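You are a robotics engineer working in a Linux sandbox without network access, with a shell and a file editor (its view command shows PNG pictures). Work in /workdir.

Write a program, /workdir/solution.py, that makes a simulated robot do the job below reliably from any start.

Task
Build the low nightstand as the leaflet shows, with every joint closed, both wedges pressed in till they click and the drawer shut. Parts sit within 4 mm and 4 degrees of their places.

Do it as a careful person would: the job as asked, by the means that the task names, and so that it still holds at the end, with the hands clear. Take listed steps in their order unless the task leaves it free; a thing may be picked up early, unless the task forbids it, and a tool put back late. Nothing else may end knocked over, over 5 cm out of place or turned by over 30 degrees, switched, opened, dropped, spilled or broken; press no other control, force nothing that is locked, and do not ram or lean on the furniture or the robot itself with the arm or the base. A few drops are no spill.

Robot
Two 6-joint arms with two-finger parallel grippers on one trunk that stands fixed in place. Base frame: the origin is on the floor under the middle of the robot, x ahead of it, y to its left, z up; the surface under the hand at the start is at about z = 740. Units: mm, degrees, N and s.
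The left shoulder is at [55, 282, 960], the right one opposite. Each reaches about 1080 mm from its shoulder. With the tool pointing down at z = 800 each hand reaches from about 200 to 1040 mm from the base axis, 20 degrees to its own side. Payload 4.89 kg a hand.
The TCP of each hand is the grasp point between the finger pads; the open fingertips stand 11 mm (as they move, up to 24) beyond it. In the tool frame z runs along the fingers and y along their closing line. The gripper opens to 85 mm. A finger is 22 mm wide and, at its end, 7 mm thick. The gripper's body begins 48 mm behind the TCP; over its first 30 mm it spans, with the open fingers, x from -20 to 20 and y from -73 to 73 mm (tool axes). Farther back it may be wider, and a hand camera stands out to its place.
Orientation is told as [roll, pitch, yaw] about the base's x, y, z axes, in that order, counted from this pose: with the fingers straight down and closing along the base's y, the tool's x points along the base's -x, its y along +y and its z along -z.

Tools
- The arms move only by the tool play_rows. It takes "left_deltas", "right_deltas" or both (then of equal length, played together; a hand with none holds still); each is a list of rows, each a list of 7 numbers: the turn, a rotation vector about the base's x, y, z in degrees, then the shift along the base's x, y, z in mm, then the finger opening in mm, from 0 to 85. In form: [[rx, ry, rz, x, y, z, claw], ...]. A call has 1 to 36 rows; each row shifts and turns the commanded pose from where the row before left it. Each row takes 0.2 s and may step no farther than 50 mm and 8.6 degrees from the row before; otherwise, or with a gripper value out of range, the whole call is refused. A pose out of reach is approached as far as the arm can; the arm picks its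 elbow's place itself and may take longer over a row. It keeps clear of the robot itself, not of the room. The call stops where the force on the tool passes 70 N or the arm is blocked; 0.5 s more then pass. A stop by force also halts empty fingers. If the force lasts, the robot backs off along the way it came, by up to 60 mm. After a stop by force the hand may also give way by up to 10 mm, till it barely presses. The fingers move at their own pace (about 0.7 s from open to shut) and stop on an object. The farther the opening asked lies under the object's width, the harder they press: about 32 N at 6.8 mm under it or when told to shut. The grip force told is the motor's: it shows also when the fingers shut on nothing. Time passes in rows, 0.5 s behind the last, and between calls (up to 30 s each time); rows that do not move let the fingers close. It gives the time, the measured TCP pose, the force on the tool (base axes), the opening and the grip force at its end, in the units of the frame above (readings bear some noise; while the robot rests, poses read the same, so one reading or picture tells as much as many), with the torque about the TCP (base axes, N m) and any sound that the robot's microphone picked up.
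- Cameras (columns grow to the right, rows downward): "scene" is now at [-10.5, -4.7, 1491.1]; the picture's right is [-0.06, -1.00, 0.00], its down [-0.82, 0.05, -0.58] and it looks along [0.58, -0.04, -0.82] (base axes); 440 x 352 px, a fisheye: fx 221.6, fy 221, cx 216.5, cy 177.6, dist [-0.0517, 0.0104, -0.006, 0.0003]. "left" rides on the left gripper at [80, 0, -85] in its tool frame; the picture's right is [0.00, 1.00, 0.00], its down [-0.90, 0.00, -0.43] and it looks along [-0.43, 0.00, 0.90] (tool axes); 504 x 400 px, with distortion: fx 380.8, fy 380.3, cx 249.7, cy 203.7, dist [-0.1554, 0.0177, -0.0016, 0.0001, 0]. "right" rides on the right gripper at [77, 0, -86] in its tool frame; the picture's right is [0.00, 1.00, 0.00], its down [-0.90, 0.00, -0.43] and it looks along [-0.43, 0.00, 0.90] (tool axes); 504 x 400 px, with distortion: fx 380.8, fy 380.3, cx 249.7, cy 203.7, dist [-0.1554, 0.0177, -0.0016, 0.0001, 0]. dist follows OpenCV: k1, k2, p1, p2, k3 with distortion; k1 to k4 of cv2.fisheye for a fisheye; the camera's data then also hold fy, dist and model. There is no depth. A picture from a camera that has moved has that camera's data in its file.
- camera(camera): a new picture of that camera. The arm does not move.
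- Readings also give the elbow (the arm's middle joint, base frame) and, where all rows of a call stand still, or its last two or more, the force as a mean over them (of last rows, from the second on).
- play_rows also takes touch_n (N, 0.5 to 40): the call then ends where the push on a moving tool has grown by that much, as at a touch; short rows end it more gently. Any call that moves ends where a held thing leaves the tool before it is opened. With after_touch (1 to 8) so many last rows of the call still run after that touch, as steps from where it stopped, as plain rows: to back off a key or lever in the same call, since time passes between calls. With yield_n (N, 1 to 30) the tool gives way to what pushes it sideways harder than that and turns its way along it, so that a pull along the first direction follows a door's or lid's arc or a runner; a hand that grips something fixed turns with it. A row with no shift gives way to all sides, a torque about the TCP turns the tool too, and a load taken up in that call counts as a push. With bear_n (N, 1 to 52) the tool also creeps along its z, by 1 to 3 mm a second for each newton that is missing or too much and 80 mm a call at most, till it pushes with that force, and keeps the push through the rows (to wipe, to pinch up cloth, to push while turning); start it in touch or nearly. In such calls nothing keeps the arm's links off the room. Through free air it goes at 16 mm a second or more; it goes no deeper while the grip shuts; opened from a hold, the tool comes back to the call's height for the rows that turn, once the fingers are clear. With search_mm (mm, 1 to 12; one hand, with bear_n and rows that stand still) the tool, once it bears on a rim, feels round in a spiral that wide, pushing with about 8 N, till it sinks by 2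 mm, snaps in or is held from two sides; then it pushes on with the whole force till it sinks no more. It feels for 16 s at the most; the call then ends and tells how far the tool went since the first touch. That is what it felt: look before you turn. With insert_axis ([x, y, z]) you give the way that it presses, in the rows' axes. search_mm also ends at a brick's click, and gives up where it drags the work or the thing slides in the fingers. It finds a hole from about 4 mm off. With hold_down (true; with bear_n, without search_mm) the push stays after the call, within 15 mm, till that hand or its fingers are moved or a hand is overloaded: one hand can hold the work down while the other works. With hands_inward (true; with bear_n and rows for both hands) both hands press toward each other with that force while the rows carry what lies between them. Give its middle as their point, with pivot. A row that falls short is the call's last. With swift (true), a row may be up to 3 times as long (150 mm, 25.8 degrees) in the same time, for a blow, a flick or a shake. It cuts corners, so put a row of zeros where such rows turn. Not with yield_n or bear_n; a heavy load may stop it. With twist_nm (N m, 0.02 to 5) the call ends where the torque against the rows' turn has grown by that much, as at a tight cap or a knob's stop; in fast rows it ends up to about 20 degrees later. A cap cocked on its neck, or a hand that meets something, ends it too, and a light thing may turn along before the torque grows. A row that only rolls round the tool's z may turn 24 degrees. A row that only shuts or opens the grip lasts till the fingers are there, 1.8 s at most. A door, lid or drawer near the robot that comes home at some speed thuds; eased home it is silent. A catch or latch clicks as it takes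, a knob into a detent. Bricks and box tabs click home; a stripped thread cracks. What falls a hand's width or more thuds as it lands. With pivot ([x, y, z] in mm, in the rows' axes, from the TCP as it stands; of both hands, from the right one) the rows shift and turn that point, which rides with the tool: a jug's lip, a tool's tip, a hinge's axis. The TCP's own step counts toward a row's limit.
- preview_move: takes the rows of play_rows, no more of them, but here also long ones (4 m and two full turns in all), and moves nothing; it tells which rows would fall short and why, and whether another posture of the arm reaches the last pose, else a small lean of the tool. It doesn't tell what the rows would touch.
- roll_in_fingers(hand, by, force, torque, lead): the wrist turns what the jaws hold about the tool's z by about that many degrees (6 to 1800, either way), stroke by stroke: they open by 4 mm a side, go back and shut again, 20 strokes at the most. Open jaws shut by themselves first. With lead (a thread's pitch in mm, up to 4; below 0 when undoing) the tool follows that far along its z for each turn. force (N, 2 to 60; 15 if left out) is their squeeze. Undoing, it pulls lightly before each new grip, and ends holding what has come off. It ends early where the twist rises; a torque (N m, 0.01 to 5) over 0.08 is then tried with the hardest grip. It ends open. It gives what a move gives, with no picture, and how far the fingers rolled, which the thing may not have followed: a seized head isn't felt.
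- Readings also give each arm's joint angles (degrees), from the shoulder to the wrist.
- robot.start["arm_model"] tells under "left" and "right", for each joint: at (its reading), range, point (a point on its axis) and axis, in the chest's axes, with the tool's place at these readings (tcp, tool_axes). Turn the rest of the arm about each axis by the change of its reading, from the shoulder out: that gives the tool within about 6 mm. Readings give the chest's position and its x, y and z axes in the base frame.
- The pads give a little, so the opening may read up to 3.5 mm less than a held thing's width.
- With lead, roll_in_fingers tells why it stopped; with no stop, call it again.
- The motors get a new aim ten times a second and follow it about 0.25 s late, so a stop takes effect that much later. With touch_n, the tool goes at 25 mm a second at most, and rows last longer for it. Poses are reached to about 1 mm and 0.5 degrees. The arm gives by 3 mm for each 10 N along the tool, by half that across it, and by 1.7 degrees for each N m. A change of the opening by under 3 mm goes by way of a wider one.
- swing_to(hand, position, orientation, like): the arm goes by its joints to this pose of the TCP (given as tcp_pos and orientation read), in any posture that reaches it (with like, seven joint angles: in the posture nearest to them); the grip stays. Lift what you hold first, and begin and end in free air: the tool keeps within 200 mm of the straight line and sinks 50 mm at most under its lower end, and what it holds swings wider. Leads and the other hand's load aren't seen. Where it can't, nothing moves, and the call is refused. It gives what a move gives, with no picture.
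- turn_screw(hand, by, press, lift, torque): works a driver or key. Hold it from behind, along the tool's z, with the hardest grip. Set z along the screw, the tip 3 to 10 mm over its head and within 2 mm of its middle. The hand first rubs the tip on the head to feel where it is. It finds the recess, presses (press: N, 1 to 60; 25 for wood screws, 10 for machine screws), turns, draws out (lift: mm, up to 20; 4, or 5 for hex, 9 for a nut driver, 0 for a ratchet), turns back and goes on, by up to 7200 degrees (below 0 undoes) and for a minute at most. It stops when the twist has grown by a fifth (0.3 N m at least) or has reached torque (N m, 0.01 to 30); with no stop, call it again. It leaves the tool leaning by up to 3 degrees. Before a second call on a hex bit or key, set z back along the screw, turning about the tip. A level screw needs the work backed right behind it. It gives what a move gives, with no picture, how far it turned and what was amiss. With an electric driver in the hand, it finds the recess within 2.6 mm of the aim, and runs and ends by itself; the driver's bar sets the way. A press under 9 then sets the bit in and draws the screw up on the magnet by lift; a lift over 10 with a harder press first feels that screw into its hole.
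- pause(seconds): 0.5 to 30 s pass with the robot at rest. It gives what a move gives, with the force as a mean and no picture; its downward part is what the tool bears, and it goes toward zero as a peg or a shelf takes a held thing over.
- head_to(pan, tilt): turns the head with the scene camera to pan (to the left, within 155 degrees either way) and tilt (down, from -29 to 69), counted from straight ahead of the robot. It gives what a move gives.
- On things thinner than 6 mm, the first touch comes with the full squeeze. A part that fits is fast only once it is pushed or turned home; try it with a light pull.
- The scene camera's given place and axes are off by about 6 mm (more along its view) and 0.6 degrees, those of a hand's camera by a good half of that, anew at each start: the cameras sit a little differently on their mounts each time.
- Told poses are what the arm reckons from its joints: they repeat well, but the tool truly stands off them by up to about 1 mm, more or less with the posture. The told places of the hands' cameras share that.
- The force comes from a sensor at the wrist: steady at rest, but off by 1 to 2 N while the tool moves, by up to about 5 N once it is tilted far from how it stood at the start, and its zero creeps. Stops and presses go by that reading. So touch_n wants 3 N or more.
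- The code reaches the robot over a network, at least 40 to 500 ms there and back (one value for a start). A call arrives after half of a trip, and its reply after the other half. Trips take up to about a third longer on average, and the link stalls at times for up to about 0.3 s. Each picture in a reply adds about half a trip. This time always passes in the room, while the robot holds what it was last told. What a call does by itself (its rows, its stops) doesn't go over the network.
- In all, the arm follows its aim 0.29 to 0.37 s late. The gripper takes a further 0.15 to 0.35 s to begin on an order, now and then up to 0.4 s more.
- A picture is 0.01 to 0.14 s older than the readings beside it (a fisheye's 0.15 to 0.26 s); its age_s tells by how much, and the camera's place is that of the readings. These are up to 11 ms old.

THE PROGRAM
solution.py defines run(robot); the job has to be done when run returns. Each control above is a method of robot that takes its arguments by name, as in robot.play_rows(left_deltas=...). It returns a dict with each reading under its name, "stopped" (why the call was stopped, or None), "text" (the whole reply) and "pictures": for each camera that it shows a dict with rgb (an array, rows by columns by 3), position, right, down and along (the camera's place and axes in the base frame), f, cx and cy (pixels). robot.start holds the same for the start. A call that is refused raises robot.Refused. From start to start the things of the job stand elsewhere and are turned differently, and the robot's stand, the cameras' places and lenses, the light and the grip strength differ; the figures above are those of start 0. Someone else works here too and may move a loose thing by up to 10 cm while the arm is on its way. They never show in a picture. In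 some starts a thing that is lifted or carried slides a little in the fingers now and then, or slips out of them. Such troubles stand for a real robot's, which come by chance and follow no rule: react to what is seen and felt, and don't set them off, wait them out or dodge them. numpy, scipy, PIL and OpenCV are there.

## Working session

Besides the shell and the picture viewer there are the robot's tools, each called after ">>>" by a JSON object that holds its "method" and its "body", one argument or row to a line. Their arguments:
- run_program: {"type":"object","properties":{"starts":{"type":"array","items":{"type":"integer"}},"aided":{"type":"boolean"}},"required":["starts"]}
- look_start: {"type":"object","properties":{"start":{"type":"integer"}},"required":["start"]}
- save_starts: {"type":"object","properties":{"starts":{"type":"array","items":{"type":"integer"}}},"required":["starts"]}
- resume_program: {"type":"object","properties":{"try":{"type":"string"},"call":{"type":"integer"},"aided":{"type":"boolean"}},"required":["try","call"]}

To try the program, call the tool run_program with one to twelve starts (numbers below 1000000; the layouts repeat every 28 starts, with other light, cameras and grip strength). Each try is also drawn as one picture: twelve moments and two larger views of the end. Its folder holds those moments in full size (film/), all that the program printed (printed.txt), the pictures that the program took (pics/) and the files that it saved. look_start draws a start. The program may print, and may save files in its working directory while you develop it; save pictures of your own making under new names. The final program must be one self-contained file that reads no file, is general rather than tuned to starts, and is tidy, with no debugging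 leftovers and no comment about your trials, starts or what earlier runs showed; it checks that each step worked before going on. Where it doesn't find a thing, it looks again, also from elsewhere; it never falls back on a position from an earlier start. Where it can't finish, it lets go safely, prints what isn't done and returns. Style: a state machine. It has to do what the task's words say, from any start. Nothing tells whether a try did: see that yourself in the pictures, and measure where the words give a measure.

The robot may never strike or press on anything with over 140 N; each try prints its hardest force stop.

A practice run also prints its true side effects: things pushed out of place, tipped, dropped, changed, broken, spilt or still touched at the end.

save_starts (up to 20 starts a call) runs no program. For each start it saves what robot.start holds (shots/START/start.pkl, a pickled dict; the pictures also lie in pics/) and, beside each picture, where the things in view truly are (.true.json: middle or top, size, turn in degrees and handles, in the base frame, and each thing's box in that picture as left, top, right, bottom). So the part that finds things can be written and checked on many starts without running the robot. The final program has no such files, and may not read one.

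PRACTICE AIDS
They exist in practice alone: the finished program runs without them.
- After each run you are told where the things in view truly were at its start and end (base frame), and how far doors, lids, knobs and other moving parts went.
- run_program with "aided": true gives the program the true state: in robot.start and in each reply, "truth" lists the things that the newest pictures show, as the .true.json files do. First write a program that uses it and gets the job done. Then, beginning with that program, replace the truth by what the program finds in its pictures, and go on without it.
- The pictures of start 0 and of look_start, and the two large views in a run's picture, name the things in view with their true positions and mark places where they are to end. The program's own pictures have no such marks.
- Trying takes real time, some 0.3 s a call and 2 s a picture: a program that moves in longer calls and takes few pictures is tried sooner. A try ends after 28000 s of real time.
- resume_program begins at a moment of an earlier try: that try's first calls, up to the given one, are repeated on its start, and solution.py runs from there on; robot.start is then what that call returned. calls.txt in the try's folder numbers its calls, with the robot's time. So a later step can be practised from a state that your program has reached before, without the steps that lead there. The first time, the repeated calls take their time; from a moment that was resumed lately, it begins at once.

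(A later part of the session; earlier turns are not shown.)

```bash
cd /workdir; cat src/a_geometry.py src/a_kinematics.py src/b_parts.py
```

```text
import collections
import copy
import enum
import functools
import itertools

import cv2
import numpy as np
from scipy.optimize import least_squares
from scipy.sparse.csgraph import dijkstra
from scipy.spatial import ConvexHull
from scipy.spatial.transform import Rotation

# ---------------------------------------------------------------------------
# Frames (4 x 4 matrices; mm and degrees)
# ---------------------------------------------------------------------------
X, Y, Z = np.eye(3)
TOOL_DOWN = np.diag([-1.0, 1.0, -1.0])
inv = np.linalg.inv
norm = np.linalg.norm


def frame(rotation=None, origin=(0, 0, 0)):
    out = np.eye(4)
    if rotation is not None:
        out[:3, :3] = rotation
    out[:3, 3] = origin
    return out


def shift(x=0.0, y=0.0, z=0.0):
    return frame(None, (x, y, z))


def turn(vector):
    return Rotation.from_rotvec(np.array(vector, float), degrees=True).as_matrix()


def spin(axis, degrees):
    return frame(turn(np.asarray(axis) * degrees))


def turn_vector(rotation):
    return Rotation.from_matrix(rotation).as_rotvec(degrees=True)


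def small_move(six):
    return frame(turn(six[3:]), six[:3])


def moved(pose, by):
    """The pose shifted along the axes that it is given in."""
    return frame(pose[:3, :3], pose[:3, 3] + by)


def place(pose, points):
    return np.asarray(points, float) @ pose[:3, :3].T + pose[:3, 3]


def unit(vector):
    return np.asarray(vector, float) / norm(vector)


def wrap(degrees):
    return (degrees + 180.0) % 360.0 - 180.0


def heading(pose):
    return np.degrees(np.arctan2(pose[1, 0], pose[0, 0]))


def gap(a, b):
    """Distance and angle between two poses."""
    return norm(a[:3, 3] - b[:3, 3]), norm(turn_vector(a[:3, :3] @ b[:3, :3].T))


def blend(a, b, share):
    rotation = turn(share * turn_vector(b[:3, :3] @ a[:3, :3].T)) @ a[:3, :3]
    return frame(rotation, a[:3, 3] + share * (b[:3, 3] - a[:3, 3]))


def tool_at(origin, lean=0.0, yaw=0.0, roll=0.0):
    """A tool that points down, is leant forward, then yawed, and is rolled about its own z."""
    return frame(turn(Z * yaw) @ turn(-Y * lean) @ TOOL_DOWN @ turn(Z * roll), origin)


def tool_along(origin, pointing, camera_side):
    """A tool with its fingers along one direction and its camera toward another."""
    z = unit(pointing)
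    x = unit(np.asarray(camera_side, float) - z * np.dot(camera_side, z))
    return frame(np.column_stack([x, np.cross(z, x), z]), origin)


# ---------------------------------------------------------------------------
# Shapes: boxes (x0, x1, y0, y1, z0, z1) with boxes cut out of them
# ---------------------------------------------------------------------------
class Shape:
    def __init__(self, solids, cuts=()):
        self.solids = np.sort(np.reshape(np.array(solids, float), (-1, 3, 2)), 2)
        self.cuts = np.sort(np.reshape(np.array(cuts, float), (-1, 3, 2)), 2)
        self.lines = [np.unique(np.concatenate([self.solids, self.cuts])[:, a]) for a in range(3)]
        self.boxes = self._merge(self._cells()) if len(cuts) else self.solids
        self.low, self.high = self.boxes[:, :, 0].min(0), self.boxes[:, :, 1].max(0)
        self.middle = (self.low + self.high) / 2
        self.corners = np.array([c for box in self.boxes for c in itertools.product(*box)])
        volumes = np.diff(self.boxes).prod((1, 2))
        self.volume, self.centroid = volumes.sum(), np.average(self.boxes.mean(2), 0, volumes)

    def _cells(self):
        """Which cells of the grid of all box faces are filled."""
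        middles = np.stack(np.meshgrid(*[(g[1:] + g[:-1]) / 2 for g in self.lines], indexing="ij"), -1)

        def within(boxes):
            cell = middles[..., None, :]
            return ((cell > boxes[:, :, 0]) & (cell < boxes[:, :, 1])).all(-1).any(-1)

        return within(self.solids) & ~within(self.cuts)

    def _merge(self, left):
        boxes = []
        while left.any():
            low = np.argwhere(left)[0]
            high = low + 1
            for axis in (2, 1, 0):
                while high[axis] < left.shape[axis]:
                    high[axis] += 1
                    if not left[tuple(map(slice, low, high))].all():
                        high[axis] -= 1
                        break
            left[tuple(map(slice, low, high))] = False
            boxes.append([(self.lines[a][low[a]], self.lines[a][high[a]]) for a in range(3)])
        return np.array(boxes)

    def edges(self):
        filled, edges = np.pad(self._cells(), 1), []
        for a in range(3):
            b, c = (a + 1) % 3, (a + 2) % 3
            cells = np.transpose(filled, (a, b, c)).astype(int)
            around = cells[:, 1:, 1:] + cells[:, :-1, 1:] + cells[:, 1:, :-1] + cells[:, :-1, :-1]
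            for j, k in np.ndindex(around.shape[1:]):
                steps = np.diff(around[:, j, k] % 2)
                for first, last in zip(np.flatnonzero(steps > 0), np.flatnonzero(steps < 0)):
                    edge = np.zeros((2, 3))
                    edge[:, a] = self.lines[a][[first, last]]
                    edge[:, b], edge[:, c] = self.lines[b][j], self.lines[c][k]
                    edges.append(edge)
        return np.array(edges)

    def rests(self):
        """The ways to lie on a level surface: (rotation, degrees of tilt that it takes to topple)."""
        rests = []
        for plane in np.unique(ConvexHull(self.corners).equations.round(5), axis=0):
            rotation = Rotation.align_vectors([-Z], [plane[:3]])[0].as_matrix()
            corners = (self.corners - self.centroid) @ rotation.T
            height = -corners[:, 2].min()
            foot = ConvexHull(corners[corners[:, 2] < 0.1 - height, :2])
            steadiness = np.degrees(np.arctan2(-foot.equations[:, 2].max(), height))
            if steadiness > 4:
                rests.append((rotation, steadiness))
        return sorted(rests, key=lambda rest: -rest[1])

    def lying(self, rotation, spot):
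        """The pose, so turned, that has its centroid over the spot and its lowest point at the spot's height."""
        pose = frame(rotation, spot - rotation @ self.centroid)
        pose[2, 3] = spot[2] - (self.corners @ rotation[2]).min()
        return pose

    def edge_points(self, spacing, margin=1.0):
        """Points along all edges, with the edges' directions."""
        points, directions = [], []
        for start, end in self.edges:
            length = norm(end - start)
            if length > 2 * margin + 1:
                count = max(1, round((length - 2 * margin) / spacing))
                along = margin + (np.arange(count) + 0.5) * (length - 2 * margin) / count
                points.append(start + np.outer(along / length, end - start))
                directions.append(np.tile((end - start) / length, (count, 1)))
        return np.concatenate(points), np.concatenate(directions)

    def distance(self, points):
        """Distance from points in the shape's frame; below 0 inside."""
        p = points[:, None, :]
        out = np.maximum(self.boxes[:, :, 0] - p, p - self.boxes[:, :, 1])
        return (norm(np.maximum(out, 0), axis=2) + np.minimum(out.max(2), 0)).min(1)

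    def hides(self, eye, points):
        """Which points lie behind the shape, seen from the eye (all in the shape's frame)."""
        rays = points - eye
        rays[np.abs(rays) < 1e-9] = 1e-9
        cuts = (self.boxes - eye[:, None])[None] / rays[:, None, :, None]
        enter = np.minimum(cuts[..., 0], cuts[..., 1]).max(2)
        leave = np.maximum(cuts[..., 0], cuts[..., 1]).min(2)
        length = norm(rays, axis=1)[:, None]
        return (((np.minimum(leave, 1) - enter) * length > 0.05) & (leave > 0)
                & ((1 - enter) * length > 0.6)).any(1)


def mirrored(boxes):
    return [(x0, x1, -y1, -y0, z0, z1) for x0, x1, y0, y1, z0, z1 in boxes]


class Solids:
    """Boxes with rounded edges, for collision checks. A leading array axis may count poses."""

    def __init__(self, centres, axes, halves, radii):
        count = centres.shape[:-1]
        self.centres, self.axes = centres, np.broadcast_to(axes, count + (3, 3))
        self.halves, self.radii = np.broadcast_to(halves, count + (3,)), np.broadcast_to(radii, count)

    @classmethod
    def of(cls, shape, poses):
        rotations = poses[..., None, :3, :3]
        centres = (rotations @ shape.boxes.mean(2)[..., None])[..., 0] + poses[..., None, :3, 3]
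        return cls(centres, rotations, np.diff(shape.boxes)[..., 0] / 2, 0.0)

    @classmethod
    def rods(cls, starts, ends, radii):
        length = norm(ends - starts, axis=-1, keepdims=True)
        z = (ends - starts) / length
        x = np.cross(z, [0.31, 0.57, 0.76])
        x /= norm(x, axis=-1, keepdims=True)
        return cls((starts + ends) / 2, np.stack([x, np.cross(z, x), z], -1), length * Z / 2, np.array(radii))

    @classmethod
    def joined(cls, groups):
        axis = groups[0].radii.ndim - 1
        return cls(*[np.concatenate([getattr(group, name) for group in groups], axis)
                     for name in ("centres", "axes", "halves", "radii")])

    def over(self, count):
        """The arrays with a leading axis of so many poses."""
        size = (count, self.radii.shape[-1])
        return [np.broadcast_to(a, size + tail) for a, tail in
                ((self.centres, (3,)), (self.axes, (3, 3)), (self.halves, (3,)), (self.radii, ()))]

    def clearance(self, other, cap):
        """For each pose the least gap to the other solids (by separating axes), up to the cap."""
        count = len(self.centres) if self.radii.ndim > 1 else 1
        (ca, ra, ha, sa), (cb, rb, hb, sb) = self.over(count), other.over(count)
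        local = (ca[:, :, None, None, :] - cb[:, None, :, None, :]) @ rb[:, None]
        rough = (norm(np.maximum(np.abs(local[..., 0, :]) - hb[:, None], 0), axis=-1)
                 - (norm(ha, axis=-1) + sa)[:, :, None] - sb[:, None])
        n, i, j = np.nonzero(rough < cap)
        out = np.full(count, float(cap))
        if len(n):
            a, b = ra[n, i].swapaxes(1, 2), rb[n, j].swapaxes(1, 2)
            apart = ca[n, i] - cb[n, j]
            outside = local[n, i, j] - np.clip(local[n, i, j], -hb[n, j, None], hb[n, j, None])
            ways = np.concatenate([a, b, np.cross(a[:, :, None], b[:, None]).reshape(-1, 9, 3), outside @ b], 1)
            length = norm(ways, axis=2, keepdims=True)
            ways = np.where(length > 1e-6, ways / np.maximum(length, 1e-6), a[:, :1])
            gaps = (np.abs(ways @ apart[..., None]) - np.abs(ways @ ra[n, i]) @ ha[n, i, :, None]
                    - np.abs(ways @ rb[n, j]) @ hb[n, j, :, None])
            np.minimum.at(out, n, gaps.max((1, 2)) - sa[n, i] - sb[n, j])
        return out


# ---------------------------------------------------------------------------
# The robot's body
# ---------------------------------------------------------------------------
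UPPER_ARM, FOREARM, WRIST_OFFSET, WRIST_LINK, TOOL_LENGTH = 425.0, 392.2, 134.0, 100.0, 242.0
JOINT_LOW = np.array([-60.0, -40, 0, -60, 16, -173])
JOINT_HIGH = np.array([100.0, 100, 150, 265, 164, 173])
PAD_LENGTH, PAD_WIDTH = 37.5, 22.0
CAMERA_SHAPE = Shape([(66, 102, -20, 20, -118, -80), (38, 66, -10, 10, -128, -100)])


def tip_reach(opening):
    """How far the fingertips stand beyond the TCP."""
    return float(np.interp(opening, [0, 15, 34, 50, 60, 70, 85], [24.3, 24.1, 22.8, 20.6, 18.6, 16, 11]))


@functools.lru_cache(None)
def hand_shape(opening, slack=0.0):
    """The fingers and the gripper's body in the tool frame, grown by the slack."""
    w, tip, s = opening / 2, tip_reach(opening), slack
    finger = [(-11 - s, 11 + s, w - s, w + 7 + s, tip - 38, tip + s),
              (-11 - s, 11 + s, w + 7, w + 14 + s, tip - 38, tip - 6 + s),
              (-15 - s, 15 + s, w + 2 - s, w + 22 + s, tip - 50, tip - 29 + s),
              (-20 - s, 20 + s, w + 2 - s, w + 34 + s, tip - 66, tip - 42 + s)]
    body = [(-20 - s, 20 + s, -60 - 0.35 * w - s, 60 + 0.35 * w + s, -95, tip - 66 + s),
            (-38, 38, -38, 38, -135, -95), (-58, -35, -20, 20, -118, -76)]
    return Shape(finger + mirrored(finger) + body)


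class Arm:
    """Kinematics of one arm with its elbow up; joint angles come six to a row."""

    def __init__(self, side):
        self.mirror = np.array([1.0, 1.0 if side == "right" else -1.0, 1.0])
        self.shoulder = np.array([60.0, -420.0, 960.0])

    def _mirrored(self, poses):
        signs = np.append(self.mirror, 1)
        return poses * signs[:, None] * signs

    def _chain(self, joints):
        q = np.radians(joints).T[..., None]
        out, side = np.cos(q[0]) * X + np.sin(q[0]) * Y, np.cos(q[0]) * Y - np.sin(q[0]) * X
        elbow = self.shoulder + UPPER_ARM * (np.sin(q[1]) * out + np.cos(q[1]) * Z)
        wrist = elbow + FOREARM * (np.sin(q[1] + q[2]) * out + np.cos(q[1] + q[2]) * Z)
        pitch = q[1] + q[2] - q[3]
        link = np.cos(pitch) * out - np.sin(pitch) * Z
        z = np.cos(q[4]) * side - np.sin(q[4]) * (np.sin(pitch) * out + np.cos(pitch) * Z)
        x = -np.cos(q[5]) * link - np.sin(q[5]) * np.cross(z, link)
        return side, elbow, wrist, link, wrist + WRIST_OFFSET * side + WRIST_LINK * link, x, z

    def tools(self, joints):
        centre, x, z = self._chain(joints)[-3:]
        poses = np.tile(np.eye(4), (len(joints), 1, 1))
        poses[:, :3] = np.stack([x, np.cross(z, x), z, centre + TOOL_LENGTH * z], -1)
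        return self._mirrored(poses)

    def joints(self, tools):
        """Joint angles for the tool poses, and their slack: degrees within the limits, or half the spare reach."""
        tools = self._mirrored(tools)
        x, z = tools[:, :3, 0], tools[:, :3, 2]
        centre = tools[:, :3, 3] - TOOL_LENGTH * z - self.shoulder
        radius = np.maximum(norm(centre[:, :2], axis=1), WRIST_OFFSET + 1)
        swing = np.arctan2(centre[:, 1], centre[:, 0]) - np.arcsin(WRIST_OFFSET / radius)
        out = np.outer(np.cos(swing), X) + np.outer(np.sin(swing), Y)
        bend = np.arccos(np.clip((z * np.cross(Z, out)).sum(1), -1, 1))
        pitch = np.arctan2(-(z * out).sum(1), -z[:, 2])
        link = np.cos(pitch)[:, None] * out - np.outer(np.sin(pitch), Z)
        wrist = centre - WRIST_LINK * link
        far, high = (wrist * out).sum(1), wrist[:, 2]
        cosine = (far ** 2 + high ** 2 - UPPER_ARM ** 2 - FOREARM ** 2) / (2 * UPPER_ARM * FOREARM)
        elbow = np.arccos(np.clip(cosine, -1, 1))
        lift = np.arctan2(far, high) - np.arctan2(FOREARM * np.sin(elbow), UPPER_ARM + FOREARM * np.cos(elbow))
        roll = np.arctan2(-(x * np.cross(z, link)).sum(1), -(x * link).sum(1))
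        joints = np.degrees(np.column_stack([swing, lift, elbow, lift + elbow - pitch, bend, roll]))
        joints[:, 3] = wrap(joints[:, 3] - 100) + 100
        spare_reach = UPPER_ARM + FOREARM - 5 - np.hypot(far, high)
        return joints, np.minimum(np.minimum(joints - JOINT_LOW, JOINT_HIGH - joints).min(1), spare_reach / 2)

    def wrists(self, joints):
        """The two ends of the wrist: the tip of the forearm, and the root of the hand."""
        _, elbow, wrist, _, centre, _, _ = self._chain(joints)
        return np.stack([wrist + 0.1 * (wrist - elbow), centre], 1) * self.mirror

    def links(self, joints):
        """The upper arm and forearm, and the wrist, as two sets of solids."""
        side, elbow, wrist, link, centre, _, z = self._chain(joints)
        inner = wrist + WRIST_OFFSET * side
        long = [(self.shoulder + 138 * side, elbow + 138 * side, 56), (elbow + 10 * side, elbow + 150 * side, 60),
                (elbow + 4 * side, wrist + 0.1 * (wrist - elbow) + 4 * side, 60)]
        short = [(wrist - 12 * side, inner - 6 * side, 43), (inner - 10 * link, centre + 2 * link, 43),
                 (centre - 20 * z, centre + 110 * z, 42)]
        return [Solids.rods(np.stack([rod[0] for rod in rods], 1) * self.mirror,
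                            np.stack([rod[1] for rod in rods], 1) * self.mirror, [rod[2] for rod in rods])
                for rods in (long, short)]


# ---------------------------------------------------------------------------
# The parts, each in the axes of the finished nightstand: x to its back, y to its left, z up
# ---------------------------------------------------------------------------
BASE = Shape([(-125, 125, -150, 150, 0, 38)],
             [(102, 118, 123, 143, 3, 38), (102, 118, -143, -123, 3, 38)])
POST = Shape([(-15, 15, -17, 17, 0, 270), (-8, 8, -10, 10, -34, 298)],
             [(-4.4, 4.4, 10, 17, 0, 270), (-2.3, 2.3, -10, 10, 282, 298)])
BOARD = Shape([(-4, 4, -121.5, 121.5, 0, 90)])
ARM_SOLIDS = [(-216, 15, -17, 17, 0, 28), (-216, -15.2, -17, -1, -80, 0), (-211, -20, -1, 27, -10, 0),
              (-215, -20, -1, 33, -80, -73), (-215, -20, -1, 17.5, -73, -60)]
ARM_CUTS = [(-8.2, 8.2, -10.3, 10.3, 0, 28), (-140, -60, 9, 17, 0, 28)]
RIGHT_ARM = Shape(ARM_SOLIDS, ARM_CUTS)
LEFT_ARM = Shape(mirrored(ARM_SOLIDS), mirrored(ARM_CUTS))
WEDGE = Shape([(-3, 3, -9.5, 9.5, 0, 34)])
PANEL = Shape([(-114.5, 114.5, -114.5, 114.5, 0, 14), (-37, 37, 114.5, 122.5, 0, 14), (-37, 37, -122.5, -114.5, 0, 14)])
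DRAWER = Shape([(-18, 0, -150, 150, 0, 99.5), (0, 195, -112.8, 112.8, 0, 52)], [(0, 187, -104.5, 104.5, 5, 52)])
WEDGE_BLOCK = Shape([(-20, 20, -60, 60, 0, 20)])
PANEL_SLOT = 75.0
RACK = Shape([(-70, 70, -100, 100, 0, 27)],
             [(-70, 70, y - 4.5, y + 4.5, 6, 27) for y in (-75, -25, 25)] + [(-70, 70, PANEL_SLOT - 7.5, PANEL_SLOT + 7.5, 6, 27)])
TABLE_Z = 740.0
TABLE = Shape([(690, 1400, -740, 553, TABLE_Z - 60, TABLE_Z)])
BACKDROP = Shape([(1175, 1400, -740, -100, TABLE_Z, 1150), (1350, 1400, -900, 900, TABLE_Z, 1800)])


class Thing:
    """Something on the table, or in a hand, or seated in the base (its carrier)."""

    def __init__(self, name, shape, pose):
        self.name, self.shape, self.local, self.carrier = name, shape, pose, None

    @property
    def pose(self):
        return self.local if self.carrier is None else self.carrier.pose @ self.local

    @pose.setter
    def pose(self, pose):
        self.local = pose if self.carrier is None else inv(self.carrier.pose) @ pose

    @property
    def middle(self):
        return place(self.pose, self.shape.middle)

    def pass_to(self, carrier):
        pose = self.pose
        self.carrier = carrier
        self.pose = pose
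```

```bash
cd /workdir; cat src/c_vision.py src/d_motion.py
```

```text
# ---------------------------------------------------------------------------
# Seeing: the edges of known shapes are fitted to the pictures
# ---------------------------------------------------------------------------
class View:
    """A picture, the lens that took it and where that stood."""

    def __init__(self, picture, hand=None):
        axes = np.column_stack([picture["right"], picture["down"], picture["along"]])
        self.told = frame(Rotation.from_matrix(axes).as_matrix(), picture["position"])
        self.hand, self.own_error = hand, np.zeros(6)
        self.pose = self.told @ small_move(hand.mount_error) if hand else self.told
        self.focal = np.array([picture["f"], picture.get("fy", picture["f"])])
        self.centre = np.array([picture["cx"], picture["cy"]])
        self.dist = np.array(picture["dist"], float)
        self.fisheye = picture.get("model") == "fisheye"
        self.rgb = np.asarray(picture["rgb"])
        self.size = np.array(self.rgb.shape[1::-1])
        logs = np.log(cv2.GaussianBlur(self.rgb.astype(np.float32), (0, 0), 0.6) + 40)
        self.tones = np.dstack([logs.mean(2), 1.2 * (logs[..., 0] - logs[..., 2]),
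                                1.2 * (logs[..., 1] - logs.mean(2))]).astype(np.float32)
        self.screens = []

    def from_pose(self, pose):
        """The same lens standing elsewhere."""
        view = copy.copy(self)
        view.pose = pose
        return view

    def project(self, points):
        """Pixels of points in the base frame, and which of them fall in the picture."""
        q = (points - self.pose[:3, 3]) @ self.pose[:3, :3]
        depth = np.maximum(q[..., 2], 1e-3)
        x, y = q[..., 0] / depth, q[..., 1] / depth
        r2 = x * x + y * y
        if self.fisheye:
            r = np.sqrt(r2) + 1e-9
            angle = np.arctan(r)
            scale = angle * np.polyval([*self.dist[::-1], 1], angle * angle) / r
            flat, fair = np.stack([x * scale, y * scale], -1), r2 < 6
        else:
            k1, k2, p1, p2, k3 = self.dist
            fair, r2 = r2 < 1.3, np.minimum(r2, 1.3)
            scale = 1 + r2 * (k1 + r2 * (k2 + r2 * k3))
            flat = np.stack([x * scale + 2 * p1 * x * y + p2 * (r2 + 2 * x * x),
                             y * scale + 2 * p2 * x * y + p1 * (r2 + 2 * y * y)], -1)
        pixels = flat * self.focal + self.centre
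        return pixels, fair & (q[..., 2] > 20) & (pixels > 3).all(-1) & (pixels < self.size - 4).all(-1)

    def sees(self, points, things):
        """Which points are in the picture and not behind a hand or one of the (shape, pose) things."""
        seen = self.project(points)[1]
        for shape, pose in itertools.chain(things, self.screens):
            if seen.any():
                back = inv(pose)
                seen[seen] = ~shape.hides(place(back, self.pose[:3, 3]), place(back, points[seen]))
        return seen

    def across(self, points, directions):
        """Pixels of edge points, the edges' normals in the picture, and which edges show their length."""
        pixels = self.project(points)[0]
        along = self.project(points + directions)[0] - pixels
        length = norm(along, axis=-1) + 1e-9
        head_on = length * norm(points - self.pose[:3, 3], axis=-1) / self.focal[0] < 0.3
        return pixels, np.stack([-along[..., 1], along[..., 0]], -1) / length[..., None], ~head_on

    def find_edges(self, pixels, normals, span):
        """The offset along each normal to the likeliest edge within the span, and its strength."""
        steps = np.arange(-span - 1.5, span + 1.6, 0.5)
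        sideways = np.stack([normals[:, 1], -normals[:, 0]], -1)
        grid = (pixels[:, None, None] + steps[None, :, None, None] * normals[:, None, None]
                + np.array([-2.0, -1, 0, 1, 2])[None, None, :, None] * sideways[:, None, None])
        grid = grid.reshape(len(pixels), -1, 2).astype(np.float32)
        profile = cv2.remap(self.tones, grid[..., 0], grid[..., 1], cv2.INTER_CUBIC,
                            borderMode=cv2.BORDER_REPLICATE).reshape(len(pixels), len(steps), 5, 3).mean(2)
        slope = norm(profile[:, 4:] - profile[:, :-4], axis=2) / 2
        before, here, after = slope[:, :-2], slope[:, 1:-1], slope[:, 2:]
        offsets = steps[3:-3]
        score = ((here >= before) & (here > after)) * here / (here + 0.05) * np.exp(-(offsets / span) ** 2)
        rows, best = np.arange(len(pixels)), score.argmax(1)
        before, here, after = before[rows, best], here[rows, best], after[rows, best]
        fine = 0.25 * (before - after) / np.minimum(before - 2 * here + after, -1e-9)
        return offsets[best] + np.clip(fine, -0.25, 0.25), here * (score[rows, best] > 0)


class Outline:
    """The edge points of a thing that a view should show, with their pixels, the edges' normals there,
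    and how far each edge moves along its normal for a shift of the point (px/mm)."""

    def __init__(self, view, thing, things):
        pose, shape = thing.pose, thing.shape
        scale = max(shape.distance(place(inv(pose), view.pose[None, :3, 3]))[0], 110) / view.focal[0]
        local, directions = shape.edge_points(6 * scale, 2 * scale)
        points = place(pose, local)
        pixels, normals, lengthwise = view.across(points, directions @ pose[:3, :3].T)
        keep = view.sees(points, [(t.shape, t.pose) for t in {thing, *things}]) & lengthwise
        self.points, self.pixels, self.normals = points[keep], pixels[keep], normals[keep]
        self.slopes = np.stack([((view.project(self.points + 0.1 * axis)[0] - self.pixels) * self.normals).sum(1)
                                for axis in np.eye(3)], 1) * 10

    def slopes_in(self, pivot):
        """How far the edges move for a small move of the thing, given in the pivot's frame."""
        turning = np.cross(self.points - pivot[:3, 3], self.slopes) * np.radians(1)
        return np.hstack([self.slopes @ pivot[:3, :3], turning @ pivot[:3, :3]])


class EdgeMatch(Outline):
    """An outline with, for each point, the offset to the edge found near it (px) and a weight."""

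    def __init__(self, view, thing, things, span):
        super().__init__(view, thing, things)
        self.offsets = self.weights = np.zeros(0)
        if len(self.points):
            self.offsets, strength = view.find_edges(self.pixels, self.normals, span)
            self.weights = (np.clip((strength - 0.008) / 0.04, 0, 1)
                            * np.clip(1 - (self.offsets / max(1.2 * span, 1.5)) ** 2, 0, 1) ** 2)


def support(views, members, things):
    """How many edge points of the members the views should show, and the share that they do show."""
    matches = [EdgeMatch(view, member, things, 1.5) for view in views for member in members]
    count = sum(len(match.weights) for match in matches)
    return count, sum(match.weights.sum() for match in matches) / max(count, 1)


RESTING = (30, 30, 0.05, 0.01, 0.01, 15)   # how far a thing on a level surface may be from its guess,
SETTLED = (3, 3, 0.05, 0.01, 0.01, 1.5)    # one that has been seen there before,
SEATED = (1.5, 1.5, 1, 0.6, 0.6, 1)        # one in its joint,
HELD = (4, 1, 4, 0.5, 5, 0.5)              # and one between the pads, in the tool's axes
MOUNT_SPREAD = np.array([5, 5, 5, 0.6, 0.6, 0.6])
VIEW_SPREAD = np.array([0.8, 0.8, 0.8, 0.08, 0.08, 0.08])
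EDGE_NOISE = 1.5
SHOWN, WELL_SHOWN = 0.55, 0.75   # shares of a thing's edges that the pictures show if it is where it is thought to be


def pivot_of(thing):
    """The frame that a thing's leeway is given in."""
    if isinstance(thing.carrier, Hand):
        return thing.carrier.pose @ shift(z=10)
    return frame(None, thing.middle)


def knowledge(view, spreads, things):
    """What a view tells about small moves of the things, whatever its own error: an information matrix."""
    blocks = []
    for i, thing in enumerate(spreads):
        outline = Outline(view, thing, things)
        blocks.append(np.zeros((len(outline.points), 6 * len(spreads) + 6)))
        blocks[-1][:, 6 * i:6 * i + 6], blocks[-1][:, -6:] = outline.slopes_in(pivot_of(thing)), outline.slopes_in(view.pose)
    normal = np.vstack(blocks).T @ np.vstack(blocks) * 0.5 / EDGE_NOISE ** 2
    return normal[:-6, :-6] - normal[:-6, -6:] @ np.linalg.solve(normal[-6:, -6:] + np.diag(VIEW_SPREAD ** -2), normal[-6:, :-6])


class Question:
    """Where points of the first of some things are, as against the nearest of the others if there are any.
    The rows of scales weigh the directions: each is a direction over the error that it tolerates."""

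    def __init__(self, spreads, things, points, scales=np.eye(3)):
        self.spreads, self.things, self.points = spreads, things, np.asarray(points)
        self.known = np.diag(np.concatenate(list(spreads.values())) ** -2.0)
        asked, *others = spreads
        moves = np.zeros((len(points), 3, len(spreads), 6))
        for move, point in zip(moves, self.points):
            nearest = sorted(others, key=lambda other: norm(other.middle - point))[:1]
            for thing, sign in zip([asked, *nearest], (1, -1)):
                axes, lever = pivot_of(thing)[:3, :3], point - pivot_of(thing)[:3, 3]
                move[:, list(spreads).index(thing)] = sign * np.hstack([axes, np.radians(np.cross(axes.T, lever).T)])
        self.moves = (scales @ moves.reshape(len(points), 3, -1)).reshape(-1, len(self.known))

    def add(self, view):
        self.known = self.known + knowledge(view, self.spreads, self.things)

    def doubt(self, view=None):
        """The uncertainty that is left, or would be with a further view, as a share of what is tolerated."""
        known = self.known + (knowledge(view, self.spreads, self.things) if view else 0)
        return float(np.sqrt(np.sum(self.moves @ inv(known) * self.moves) / len(self.points)))


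def fit(views, spreads, things, spans=(4, 3, 2, 1.5, 1.5), calibrate=False):
    """Moves things until their edges lie on those in the views. spreads gives for each of them the
    leeway (mm and degrees) in the base's axes, or in the tool's if it is held. What a thing carries
    moves with it. With calibrate, the errors of the cameras' mounts are found as well."""
    pivots = {thing: pivot_of(thing) for thing in spreads}
    rests = {thing: inv(pivots[thing]) @ thing.pose for thing in spreads}
    errors = {thing: np.zeros(6) for thing in spreads}
    leeway = dict(spreads)
    for view in views:
        errors[view], leeway[view] = view.own_error, VIEW_SPREAD
        if calibrate:
            errors[view.hand], leeway[view.hand] = view.hand.mount_error.copy(), MOUNT_SPREAD
    columns = {key: np.arange(6) + 6 * i for i, key in enumerate(errors)}
    prior = np.concatenate([1.0 / np.square(leeway[key]) for key in errors])
    for span in spans:
        normal, pull = np.diag(prior), -prior * np.concatenate(list(errors.values()))
        for view, thing in itertools.product(views, spreads):
            for member in [thing] + [t for t in things if t.carrier is thing and t not in spreads]:
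                match = EdgeMatch(view, member, things, span)
                by_camera = -match.slopes_in(view.pose)
                keys = [thing, view] + [view.hand] * calibrate
                slopes = np.hstack([match.slopes_in(pivots[thing]), by_camera] + [by_camera] * calibrate)
                weighted, at = slopes.T * match.weights / EDGE_NOISE ** 2, np.concatenate([columns[k] for k in keys])
                normal[np.ix_(at, at)] += weighted @ slopes
                pull[at] += weighted @ match.offsets
        step = np.linalg.solve(normal, pull)
        for key in errors:
            errors[key] += step[columns[key]]
        for thing in spreads:
            thing.pose = pivots[thing] @ small_move(errors[thing]) @ rests[thing]
        for view in views:
            if calibrate:
                view.hand.mount_error = errors[view.hand].copy()
            view.pose = view.told @ small_move(view.hand.mount_error) @ small_move(errors[view])


def refit(views, thing, spread, things, guesses):
    """Fits a thing from where it should be and, if it does not show well there, from each of the guessed
    small moves. Gives the count and the share of the edge points shown."""
    before, pivot, best = thing.pose, pivot_of(thing), None
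    for attempt, guess in enumerate([np.zeros(6), np.zeros(6), *guesses]):
        thing.pose = pivot @ small_move(guess) @ inv(pivot) @ before
        fit(views, {thing: spread}, things, (12, 9, 6, 4, 3, 2, 1.5) if attempt else (6, 4, 3, 2, 1.5))
        count, share = support(views, [thing], things)
        score = count * (share - 0.4)
        if best is None or score > best[0] + 0.05 * abs(best[0]) + 1:
            best = score, thing.pose, count, share
        if best[3] > WELL_SHOWN and attempt == 1:
            break
    thing.pose = best[1]
    return best[2:]


class Plan:
    """What the views show of a level patch of the room, as seen from straight above."""
    CELL, WAYS = 2.0, 8

    def __init__(self, views, middle, reach, known):
        self.cells = int(reach / self.CELL)
        steps = np.arange(-self.cells, self.cells + 1) * self.CELL
        self.ground = np.stack(np.meshgrid(middle[0] + steps, middle[1] + steps), -1)
        self.views = [(view, self._open_pixels(view, known), self._woodiness(view)) for view in views]
        self.levels = {}

    @staticmethod
    def _open_pixels(view, known):
        mask = np.ones(view.rgb.shape[:2], np.float32)
        for shape, pose in [(t.shape, t.pose) for t in known] + view.screens:
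            for box in shape.boxes:
                corners = place(pose, list(itertools.product(*box)))
                ahead = (corners - view.pose[:3, 3]) @ view.pose[:3, 2] > 15
                if ahead.sum() > 2 and view.project(corners)[1].any():
                    hull = cv2.convexHull(view.project(corners[ahead])[0].clip(-2000, 2000).astype(np.int32))
                    cv2.fillConvexPoly(mask, hull, 0.0)
        return cv2.erode(mask, np.ones((3, 3)))

    @staticmethod
    def _woodiness(view):
        warmth = cv2.GaussianBlur(view.tones[..., 1], (0, 0), 1.0)
        return np.clip((warmth - np.percentile(warmth, 25) - 0.08) / 0.15, 0, 1)

    def level(self, z):
        """Evidence, in the plane at this height, for an edge of each direction, and lastly for wood."""
        z = round(z)
        if z not in self.levels:
            total, weight = np.zeros((self.WAYS + 1, *self.ground.shape[:2]), np.float32), 0.0
            for view, open_pixels, wood in self.views:
                pixels, inside = view.project(np.dstack([self.ground, np.full(self.ground.shape[:2], z)]))
                pixels = pixels.astype(np.float32)
                tones, valid, wood = [cv2.remap(image, pixels, None, cv2.INTER_LINEAR)
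                                      for image in (view.tones, open_pixels, wood)]
                valid = cv2.erode(valid * inside, np.ones((3, 3)))
                gx, gy = cv2.Sobel(tones, -1, 1, 0) / 8, cv2.Sobel(tones, -1, 0, 1) / 8
< truncated lines 273-274 >
..., s = np.cos(np.pi * way / self.WAYS), np.sin(np.pi * way / self.WAYS)
                    edge = np.maximum(norm(gy * c - gx * s, axis=2) - norm(gx * c + gy * s, axis=2), 0)
                    total[way] += cv2.GaussianBlur(edge / (edge + 0.04), (0, 0), 0.8) * valid
                total[-1] += wood * valid
                weight = weight + valid
            total[:-1] = (total[:-1] + 0.03) / (weight + 0.3)
            total[-1] = (total[-1] + 0.15) / (weight + 0.3)
            self.levels[z] = total
        return self.levels[z]

    def candidates(self, shape, rotation, surface, yaws, count):
        """The likeliest poses of a shape that rests on the surface so turned, and by one of the yaws."""
        lying = frame(rotation, -rotation @ shape.middle)
        lying[2, 3] += surface - place(lying, shape.corners)[:, 2].min()
        size = norm(shape.high - shape.low)
        points, directions = shape.edge_points(size / 22)
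        above = place(inv(lying), [0, 0, 1e5])
        shown = ~shape.hides(above, points + 0.8 * lying[2, :3]) & (np.abs(directions @ lying[2, :3]) < 0.5)
        points, directions = place(lying, points[shown]), directions[shown] @ rotation.T
        tops = place(lying, shape.boxes.mean(2)[:, None] + np.diff(shape.boxes)[:, None, :, 0] * np.array(
            [0.5 * lying[2, :3] + (1 - np.abs(lying[2, :3])) * f for f in np.linspace(-0.4, 0.4, 5)])).reshape(-1, 3)
        margin = int(size / 2 / self.CELL) + 1
        width = 2 * (self.cells - margin) + 1
        found = []
        for yaw in yaws:
            turned = turn(Z * yaw)
            ways = np.round(np.arctan2(*(directions @ turned.T)[:, 1::-1].T) / np.pi * self.WAYS).astype(int)
            score = np.zeros((width, width), np.float32)
            for group, layers, worth in ((points, ways % self.WAYS, 1.0), (tops, [-1] * len(tops), 0.25)):
                for (x, y, z), layer in zip(group @ turned.T, layers):
                    i, j = margin + round(y / self.CELL), margin + round(x / self.CELL)
                    score += self.level(z)[layer, i:i + width, j:j + width] * (worth / len(group))
            for _ in range(2):
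                i, j = np.unravel_index(score.argmax(), score.shape)
                found.append((score[i, j], frame(turned, (*self.ground[i + margin, j + margin], 0)) @ lying))
                score[max(i - 3, 0):i + 4, max(j - 3, 0):j + 4] = 0
        best = []
        for score, pose in sorted(found, key=lambda entry: -entry[0]):
            if len(best) < count and all(np.abs(place(pose, shape.corners) - place(other, shape.corners)).max() > 14
                                         for _, other in best):
                best.append((score, pose))
        return best


# ---------------------------------------------------------------------------
# Moving the hands
# ---------------------------------------------------------------------------
JOINT_SWEEP = np.array([16.0, 15, 10, 6, 5, 3])   # mm that the hand or its load moves for a degree
SAFE_GAP = 22.0


class Trouble(Exception):
    """A step did not work out."""


class NoWay(Trouble):
    """A pose cannot be got to; nothing has moved."""


class Slipped(Trouble):
    """What a hand held has left it."""


class Space:
    """The room that one arm has among given solids, with a given opening and perhaps a part in its hand."""

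    def __init__(self, arm, obstacles, opening, load=None):
        self.arm, self.obstacles, self.load = arm, obstacles, load
        self.hand = hand_shape(round(opening))

    def clearance(self, joints, cap=SAFE_GAP):
        tools = self.arm.tools(joints)
        long, short = self.arm.links(joints)
        front = [Solids.of(self.hand, tools), Solids.of(CAMERA_SHAPE, tools)]
        gaps = []
        if self.load:
            front.append(Solids.of(self.load.shape, tools @ self.load.local))
            gaps.append(front[-1].clearance(short, cap))
        gaps.append(Solids.joined(front).clearance(long, cap))
        gaps.append(Solids.joined([long, short, *front]).clearance(self.obstacles, cap))
        return np.min(gaps, 0)

    def tool_clearance(self, tools, cap=SAFE_GAP):
        """The clearance at tool poses; far below 0 where they are out of reach."""
        joints, slack = self.arm.joints(np.asarray(tools))
        out = np.full(len(joints), -99.0)
        if (slack > 0).any():
            out[slack > 0] = self.clearance(joints[slack > 0], cap)
        return out

    def burdens(self, joints):
        """How far the load's middle is outside the part of the table that would catch it (mm),
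        and what share of the pads' hold its weight takes up."""
        if not self.load:
            return np.zeros((len(joints), 2))
        poses = self.arm.tools(joints) @ self.load.local
        middles = (poses @ np.append(self.load.shape.centroid, 1))[:, :2]
        return np.column_stack([np.maximum(TABLE.low[:2] + 80 - middles, middles - TABLE.high[:2] + 80).max(1).clip(0),
                                np.abs(poses[:, 2, :3] @ self.twist).clip(0.45)])

    def twist(self):
        return grasps_of(self.load.shape).with_held(self.load).twists[-1]

    def _waypoints(self, start, goal, spread, random):
        """Random joint angles near the straight ways through joint space and through the room."""
        shares = random.uniform(-0.15, 1.15, (350, 1)).clip(0, 1)
        scatter = random.normal(0, 0.6, (350, 6)) * spread * random.uniform(0.3, 1, (350, 1))
        rises = random.uniform(0, spread, 350)
        nodes = start + shares * (goal - start) + scatter / JOINT_SWEEP
        nodes[:, 1] -= rises / 9
        ends = self.arm.tools(np.array([start, goal]))
        tools = [moved(blend(*ends, share[0]), by[:3] + rise * Z) for share, by, rise in zip(shares[:200], scatter, rises)]
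        nodes = random.permutation(np.vstack([nodes, self.arm.joints(np.array(tools))[0]]))
        return nodes[((nodes > JOINT_LOW) & (nodes < JOINT_HIGH)).all(1) & (nodes[:, 2] > 15)]

    def route(self, start, goal):
        """Corners of a free way through joint space, or None: the shortest way through a random roadmap."""
        ends = np.array([start, goal])
        end_gaps, burdens = self.clearance(ends), self.burdens(ends).max(0) + (25, 0.15)

        def free(joints):
            away = norm((joints[:, None] - ends) * JOINT_SWEEP, axis=2)
            needed = (end_gaps - 1.5 + 0.06 * away).min(1).clip(None, SAFE_GAP - 2)
            return (self.clearance(joints) >= needed) & (self.burdens(joints) <= burdens).all(1)

        def passable(a, b):
            count = int(norm((b - a) * JOINT_SWEEP) / 16) + 2
            steps = np.linspace(a, b, count)
            return free(steps[2::5]).all() and free(steps).all() if count > 8 else free(steps).all()

        if passable(start, goal):
            return ends
        random = np.random.default_rng(0)
        for spread in (70, 140, 260, 200):
            nodes = self._waypoints(start, goal, spread, random)
            nodes = np.vstack([ends, nodes[free(nodes)][:90]])
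            lengths = norm((nodes[:, None] - nodes) * JOINT_SWEEP, axis=2) + 30
            lengths[0, 1] = lengths[1, 0] = 0
            checked = set()
            for _ in range(350):
                before = dijkstra(lengths, indices=0, return_predecessors=True)[1]
                if before[1] < 0:
                    break
                way = [1]
                while way[-1]:
                    way.append(before[way[-1]])
                for a, b in zip(way, way[1:]):
                    if (a, b) not in checked and not passable(nodes[a], nodes[b]):
                        lengths[a, b] = lengths[b, a] = 0
                        break
                    checked |= {(a, b), (b, a)}
                else:
                    return nodes[way[::-1]]
        return None


class Hand:
    """One arm with its gripper and camera."""

    def __init__(self, bench, side):
        self.bench, self.side, self.arm, self.load = bench, side, Arm(side), None
        self.bias, self.mount_error, self.sightings = np.zeros(3), np.zeros(6), []
        self.read(bench.robot.start)
        self.opening = min(self.width, 85.0)
        self.lens = View(bench.robot.start["pictures"][side])
        self._agree_with(self.lens)
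        self.home = tool_at((500, 380, 1130) if side == "left" else (480, -600, 1130))

    def read(self, reply):
        position, angles, joints, width, force = [np.array(reply[f"{self.side}_{name}"], float) for name in (
            "tcp_pos", "orientation", "joint angles", "width", "wrist_force")]
        self.pose = frame(Rotation.from_euler("xyz", angles, degrees=True).as_matrix() @ TOOL_DOWN,
                          position + self.bias)
        self.joints, self.width, self.force = np.delete(joints, 2), float(width), force

    def _agree_with(self, view):
        """Finds the camera's told place on the hand, and the offset between the told places and the readings."""
        rotation = self.pose[:3, :3]
        self.sightings.append((np.hstack([np.eye(3), rotation]), view.told[:3, 3] - self.pose[:3, 3] + self.bias,
                               rotation.T @ view.told[:3, :3]))
        slopes, offsets, turns = zip(*self.sightings)
        found = np.linalg.lstsq(np.vstack([*slopes, 0.3 * np.eye(3, 6)]), np.concatenate([*offsets, np.zeros(3)]), None)[0]
        self.bias, self.mount = found[:3], frame(Rotation.from_matrix(turns).mean().as_matrix(), found[3:])
        self.pose = view.told @ inv(self.mount)

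    @property
    def other(self):
        return self.bench.left if self.side == "right" else self.bench.right

    def solids(self, joints=None, opening=None):
        """The whole arm as an obstacle, as it stands or at the given joint angles."""
        joints = (self.joints if joints is None else joints)[None]
        tools = self.arm.tools(joints)
        shapes = hand_shape(round(self.width if opening is None else opening)), CAMERA_SHAPE
        body = Solids.joined(self.arm.links(joints) + [Solids.of(shape, tools) for shape in shapes])
        return Solids(body.centres[0], body.axes[0], body.halves[0], body.radii[0])

    def screens(self, tool=None):
        """The hand, and the arm as it stands, as (shape, pose) things that hide others."""
        screens = [(hand_shape(round(self.width), 2.0), self.pose if tool is None else tool)]
        if tool is None:
            links = Solids.joined(self.arm.links(self.joints[None]))
            screens += [(CAMERA_SHAPE, self.pose)] + [
                (Shape([np.outer(half + radius, (-1, 1))]), frame(axes, centre))
                for centre, axes, half, radius in zip(*[column[0, 2:] for column in links.over(1)])]
        return screens

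    def space(self, opening=None, without=()):
        obstacles = Solids.joined([self.bench.solids([self.load, *without]), self.other.solids()])
        return Space(self.arm, obstacles, self.width if opening is None else opening, self.load)

    def play(self, poses, opening=None, **options):
        """Plays a row for each pose; tells why it was stopped, if it was."""
        if opening is not None:
            self.opening = float(np.clip(opening, 0, 85))
        rows = [[*map(float, turn_vector(b[:3, :3] @ a[:3, :3].T)), *map(float, b[:3, 3] - a[:3, 3]), self.opening]
                for a, b in zip([self.pose, *poses], poses)]
        for first in range(0, len(rows), 36):
            stopped = self.bench.call("play_rows", **{self.side + "_deltas": rows[first:first + 36]}, **options)["stopped"]
            if self.load and self.width < max(self.load.held_width - 3.5, self.load.held_width / 2):
                raise Slipped(f"the {self.load.name} slipped out of the {self.side} hand")
            if stopped:
                return stopped
        return None

    def line(self, target, step=12.0, opening=None, **options):
        """A straight move of so many mm a row."""
        distance, angle = gap(self.pose, target)
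        count = max(1, int(np.ceil(max(distance / step, angle / min(8, step / 3)))))
        return self.play([blend(self.pose, target, (i + 1) / count) for i in range(count)], opening, **options)

    def glide(self, target, step=12.0, opening=None, **options):
        """A straight move that is to meet nothing."""
        stopped = self.line(target, step, opening, **options)
        if stopped:
            raise Trouble(f"the {self.side} hand was stopped: {stopped}")

    def grip(self, opening):
        self.play([self.pose], opening)

    def travel(self, target, opening=None):
        """Goes to a pose by a free way, slowly where things are near."""
        goal, slack = self.arm.joints(target[None])
        if slack[0] < -1.5:
            raise NoWay(f"a pose is out of the {self.side} hand's reach")
        space = self.space(max(self.width, opening or 0))
        corners = space.route(self.arm.joints(self.pose[None])[0][0], goal[0]) if space.clearance(goal)[0] > -2 else None
        if corners is None:
            raise NoWay(f"the {self.side} hand has no free way")
        poses = []
        for a, b in zip(corners, corners[1:]):
            joints = np.linspace(a, b, int(norm((b - a) * JOINT_SWEEP) / 4) + 2)
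            tools = self.arm.tools(joints)
            shifts = norm(np.diff(tools[:, :3, 3], axis=0), axis=1)
            turns = norm(turn_vector(tools[1:, :3, :3] @ tools[:-1, :3, :3].swapaxes(1, 2)), axis=1)
            pace = np.interp(space.clearance(joints[1:], 50), [5, 50], [0.3, 1]) * (0.75 if self.load else 1)
            rows = np.append(0, np.cumsum(np.maximum(shifts / 46, turns / 8) / pace))
            count = int(np.ceil(rows[-1])) + 1
            marks = np.linspace(0, rows[-1], count + 1)[1:]
            if count > 2:
                marks = np.interp(np.arange(1, count + 1), [0, 1, count - 1, count], [0, 0.5, rows[-1] - 0.5, rows[-1]])
            poses += list(self.arm.tools(a + np.interp(marks, rows, np.linspace(0, 1, len(rows)))[:, None] * (b - a)))
        stopped = self.play(poses[:-1] + [target], opening)
        if stopped or gap(self.pose, target)[0] > 8:
            raise Trouble(f"the {self.side} hand did not get where it should: {stopped}")

    def park(self):
        if gap(self.pose, self.home)[0] > 20:
            self.travel(self.home)

    def tool_for(self, pose):
        """The tool pose that brings the load to this pose."""
        return pose @ inv(self.load.local)

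    def view_from(self, tool):
        """What the camera would have in view with the tool at this pose."""
        view = self.lens.from_pose(tool @ self.mount @ small_move(self.mount_error))
        view.screens = self.screens(tool) + self.other.screens()
        return view

    def look(self):
        view = View(self.bench.call("camera", camera=self.side)["pictures"][self.side], self)
        self._agree_with(view)
        view.screens = self.screens(self.pose) + self.other.screens()
        return view
```

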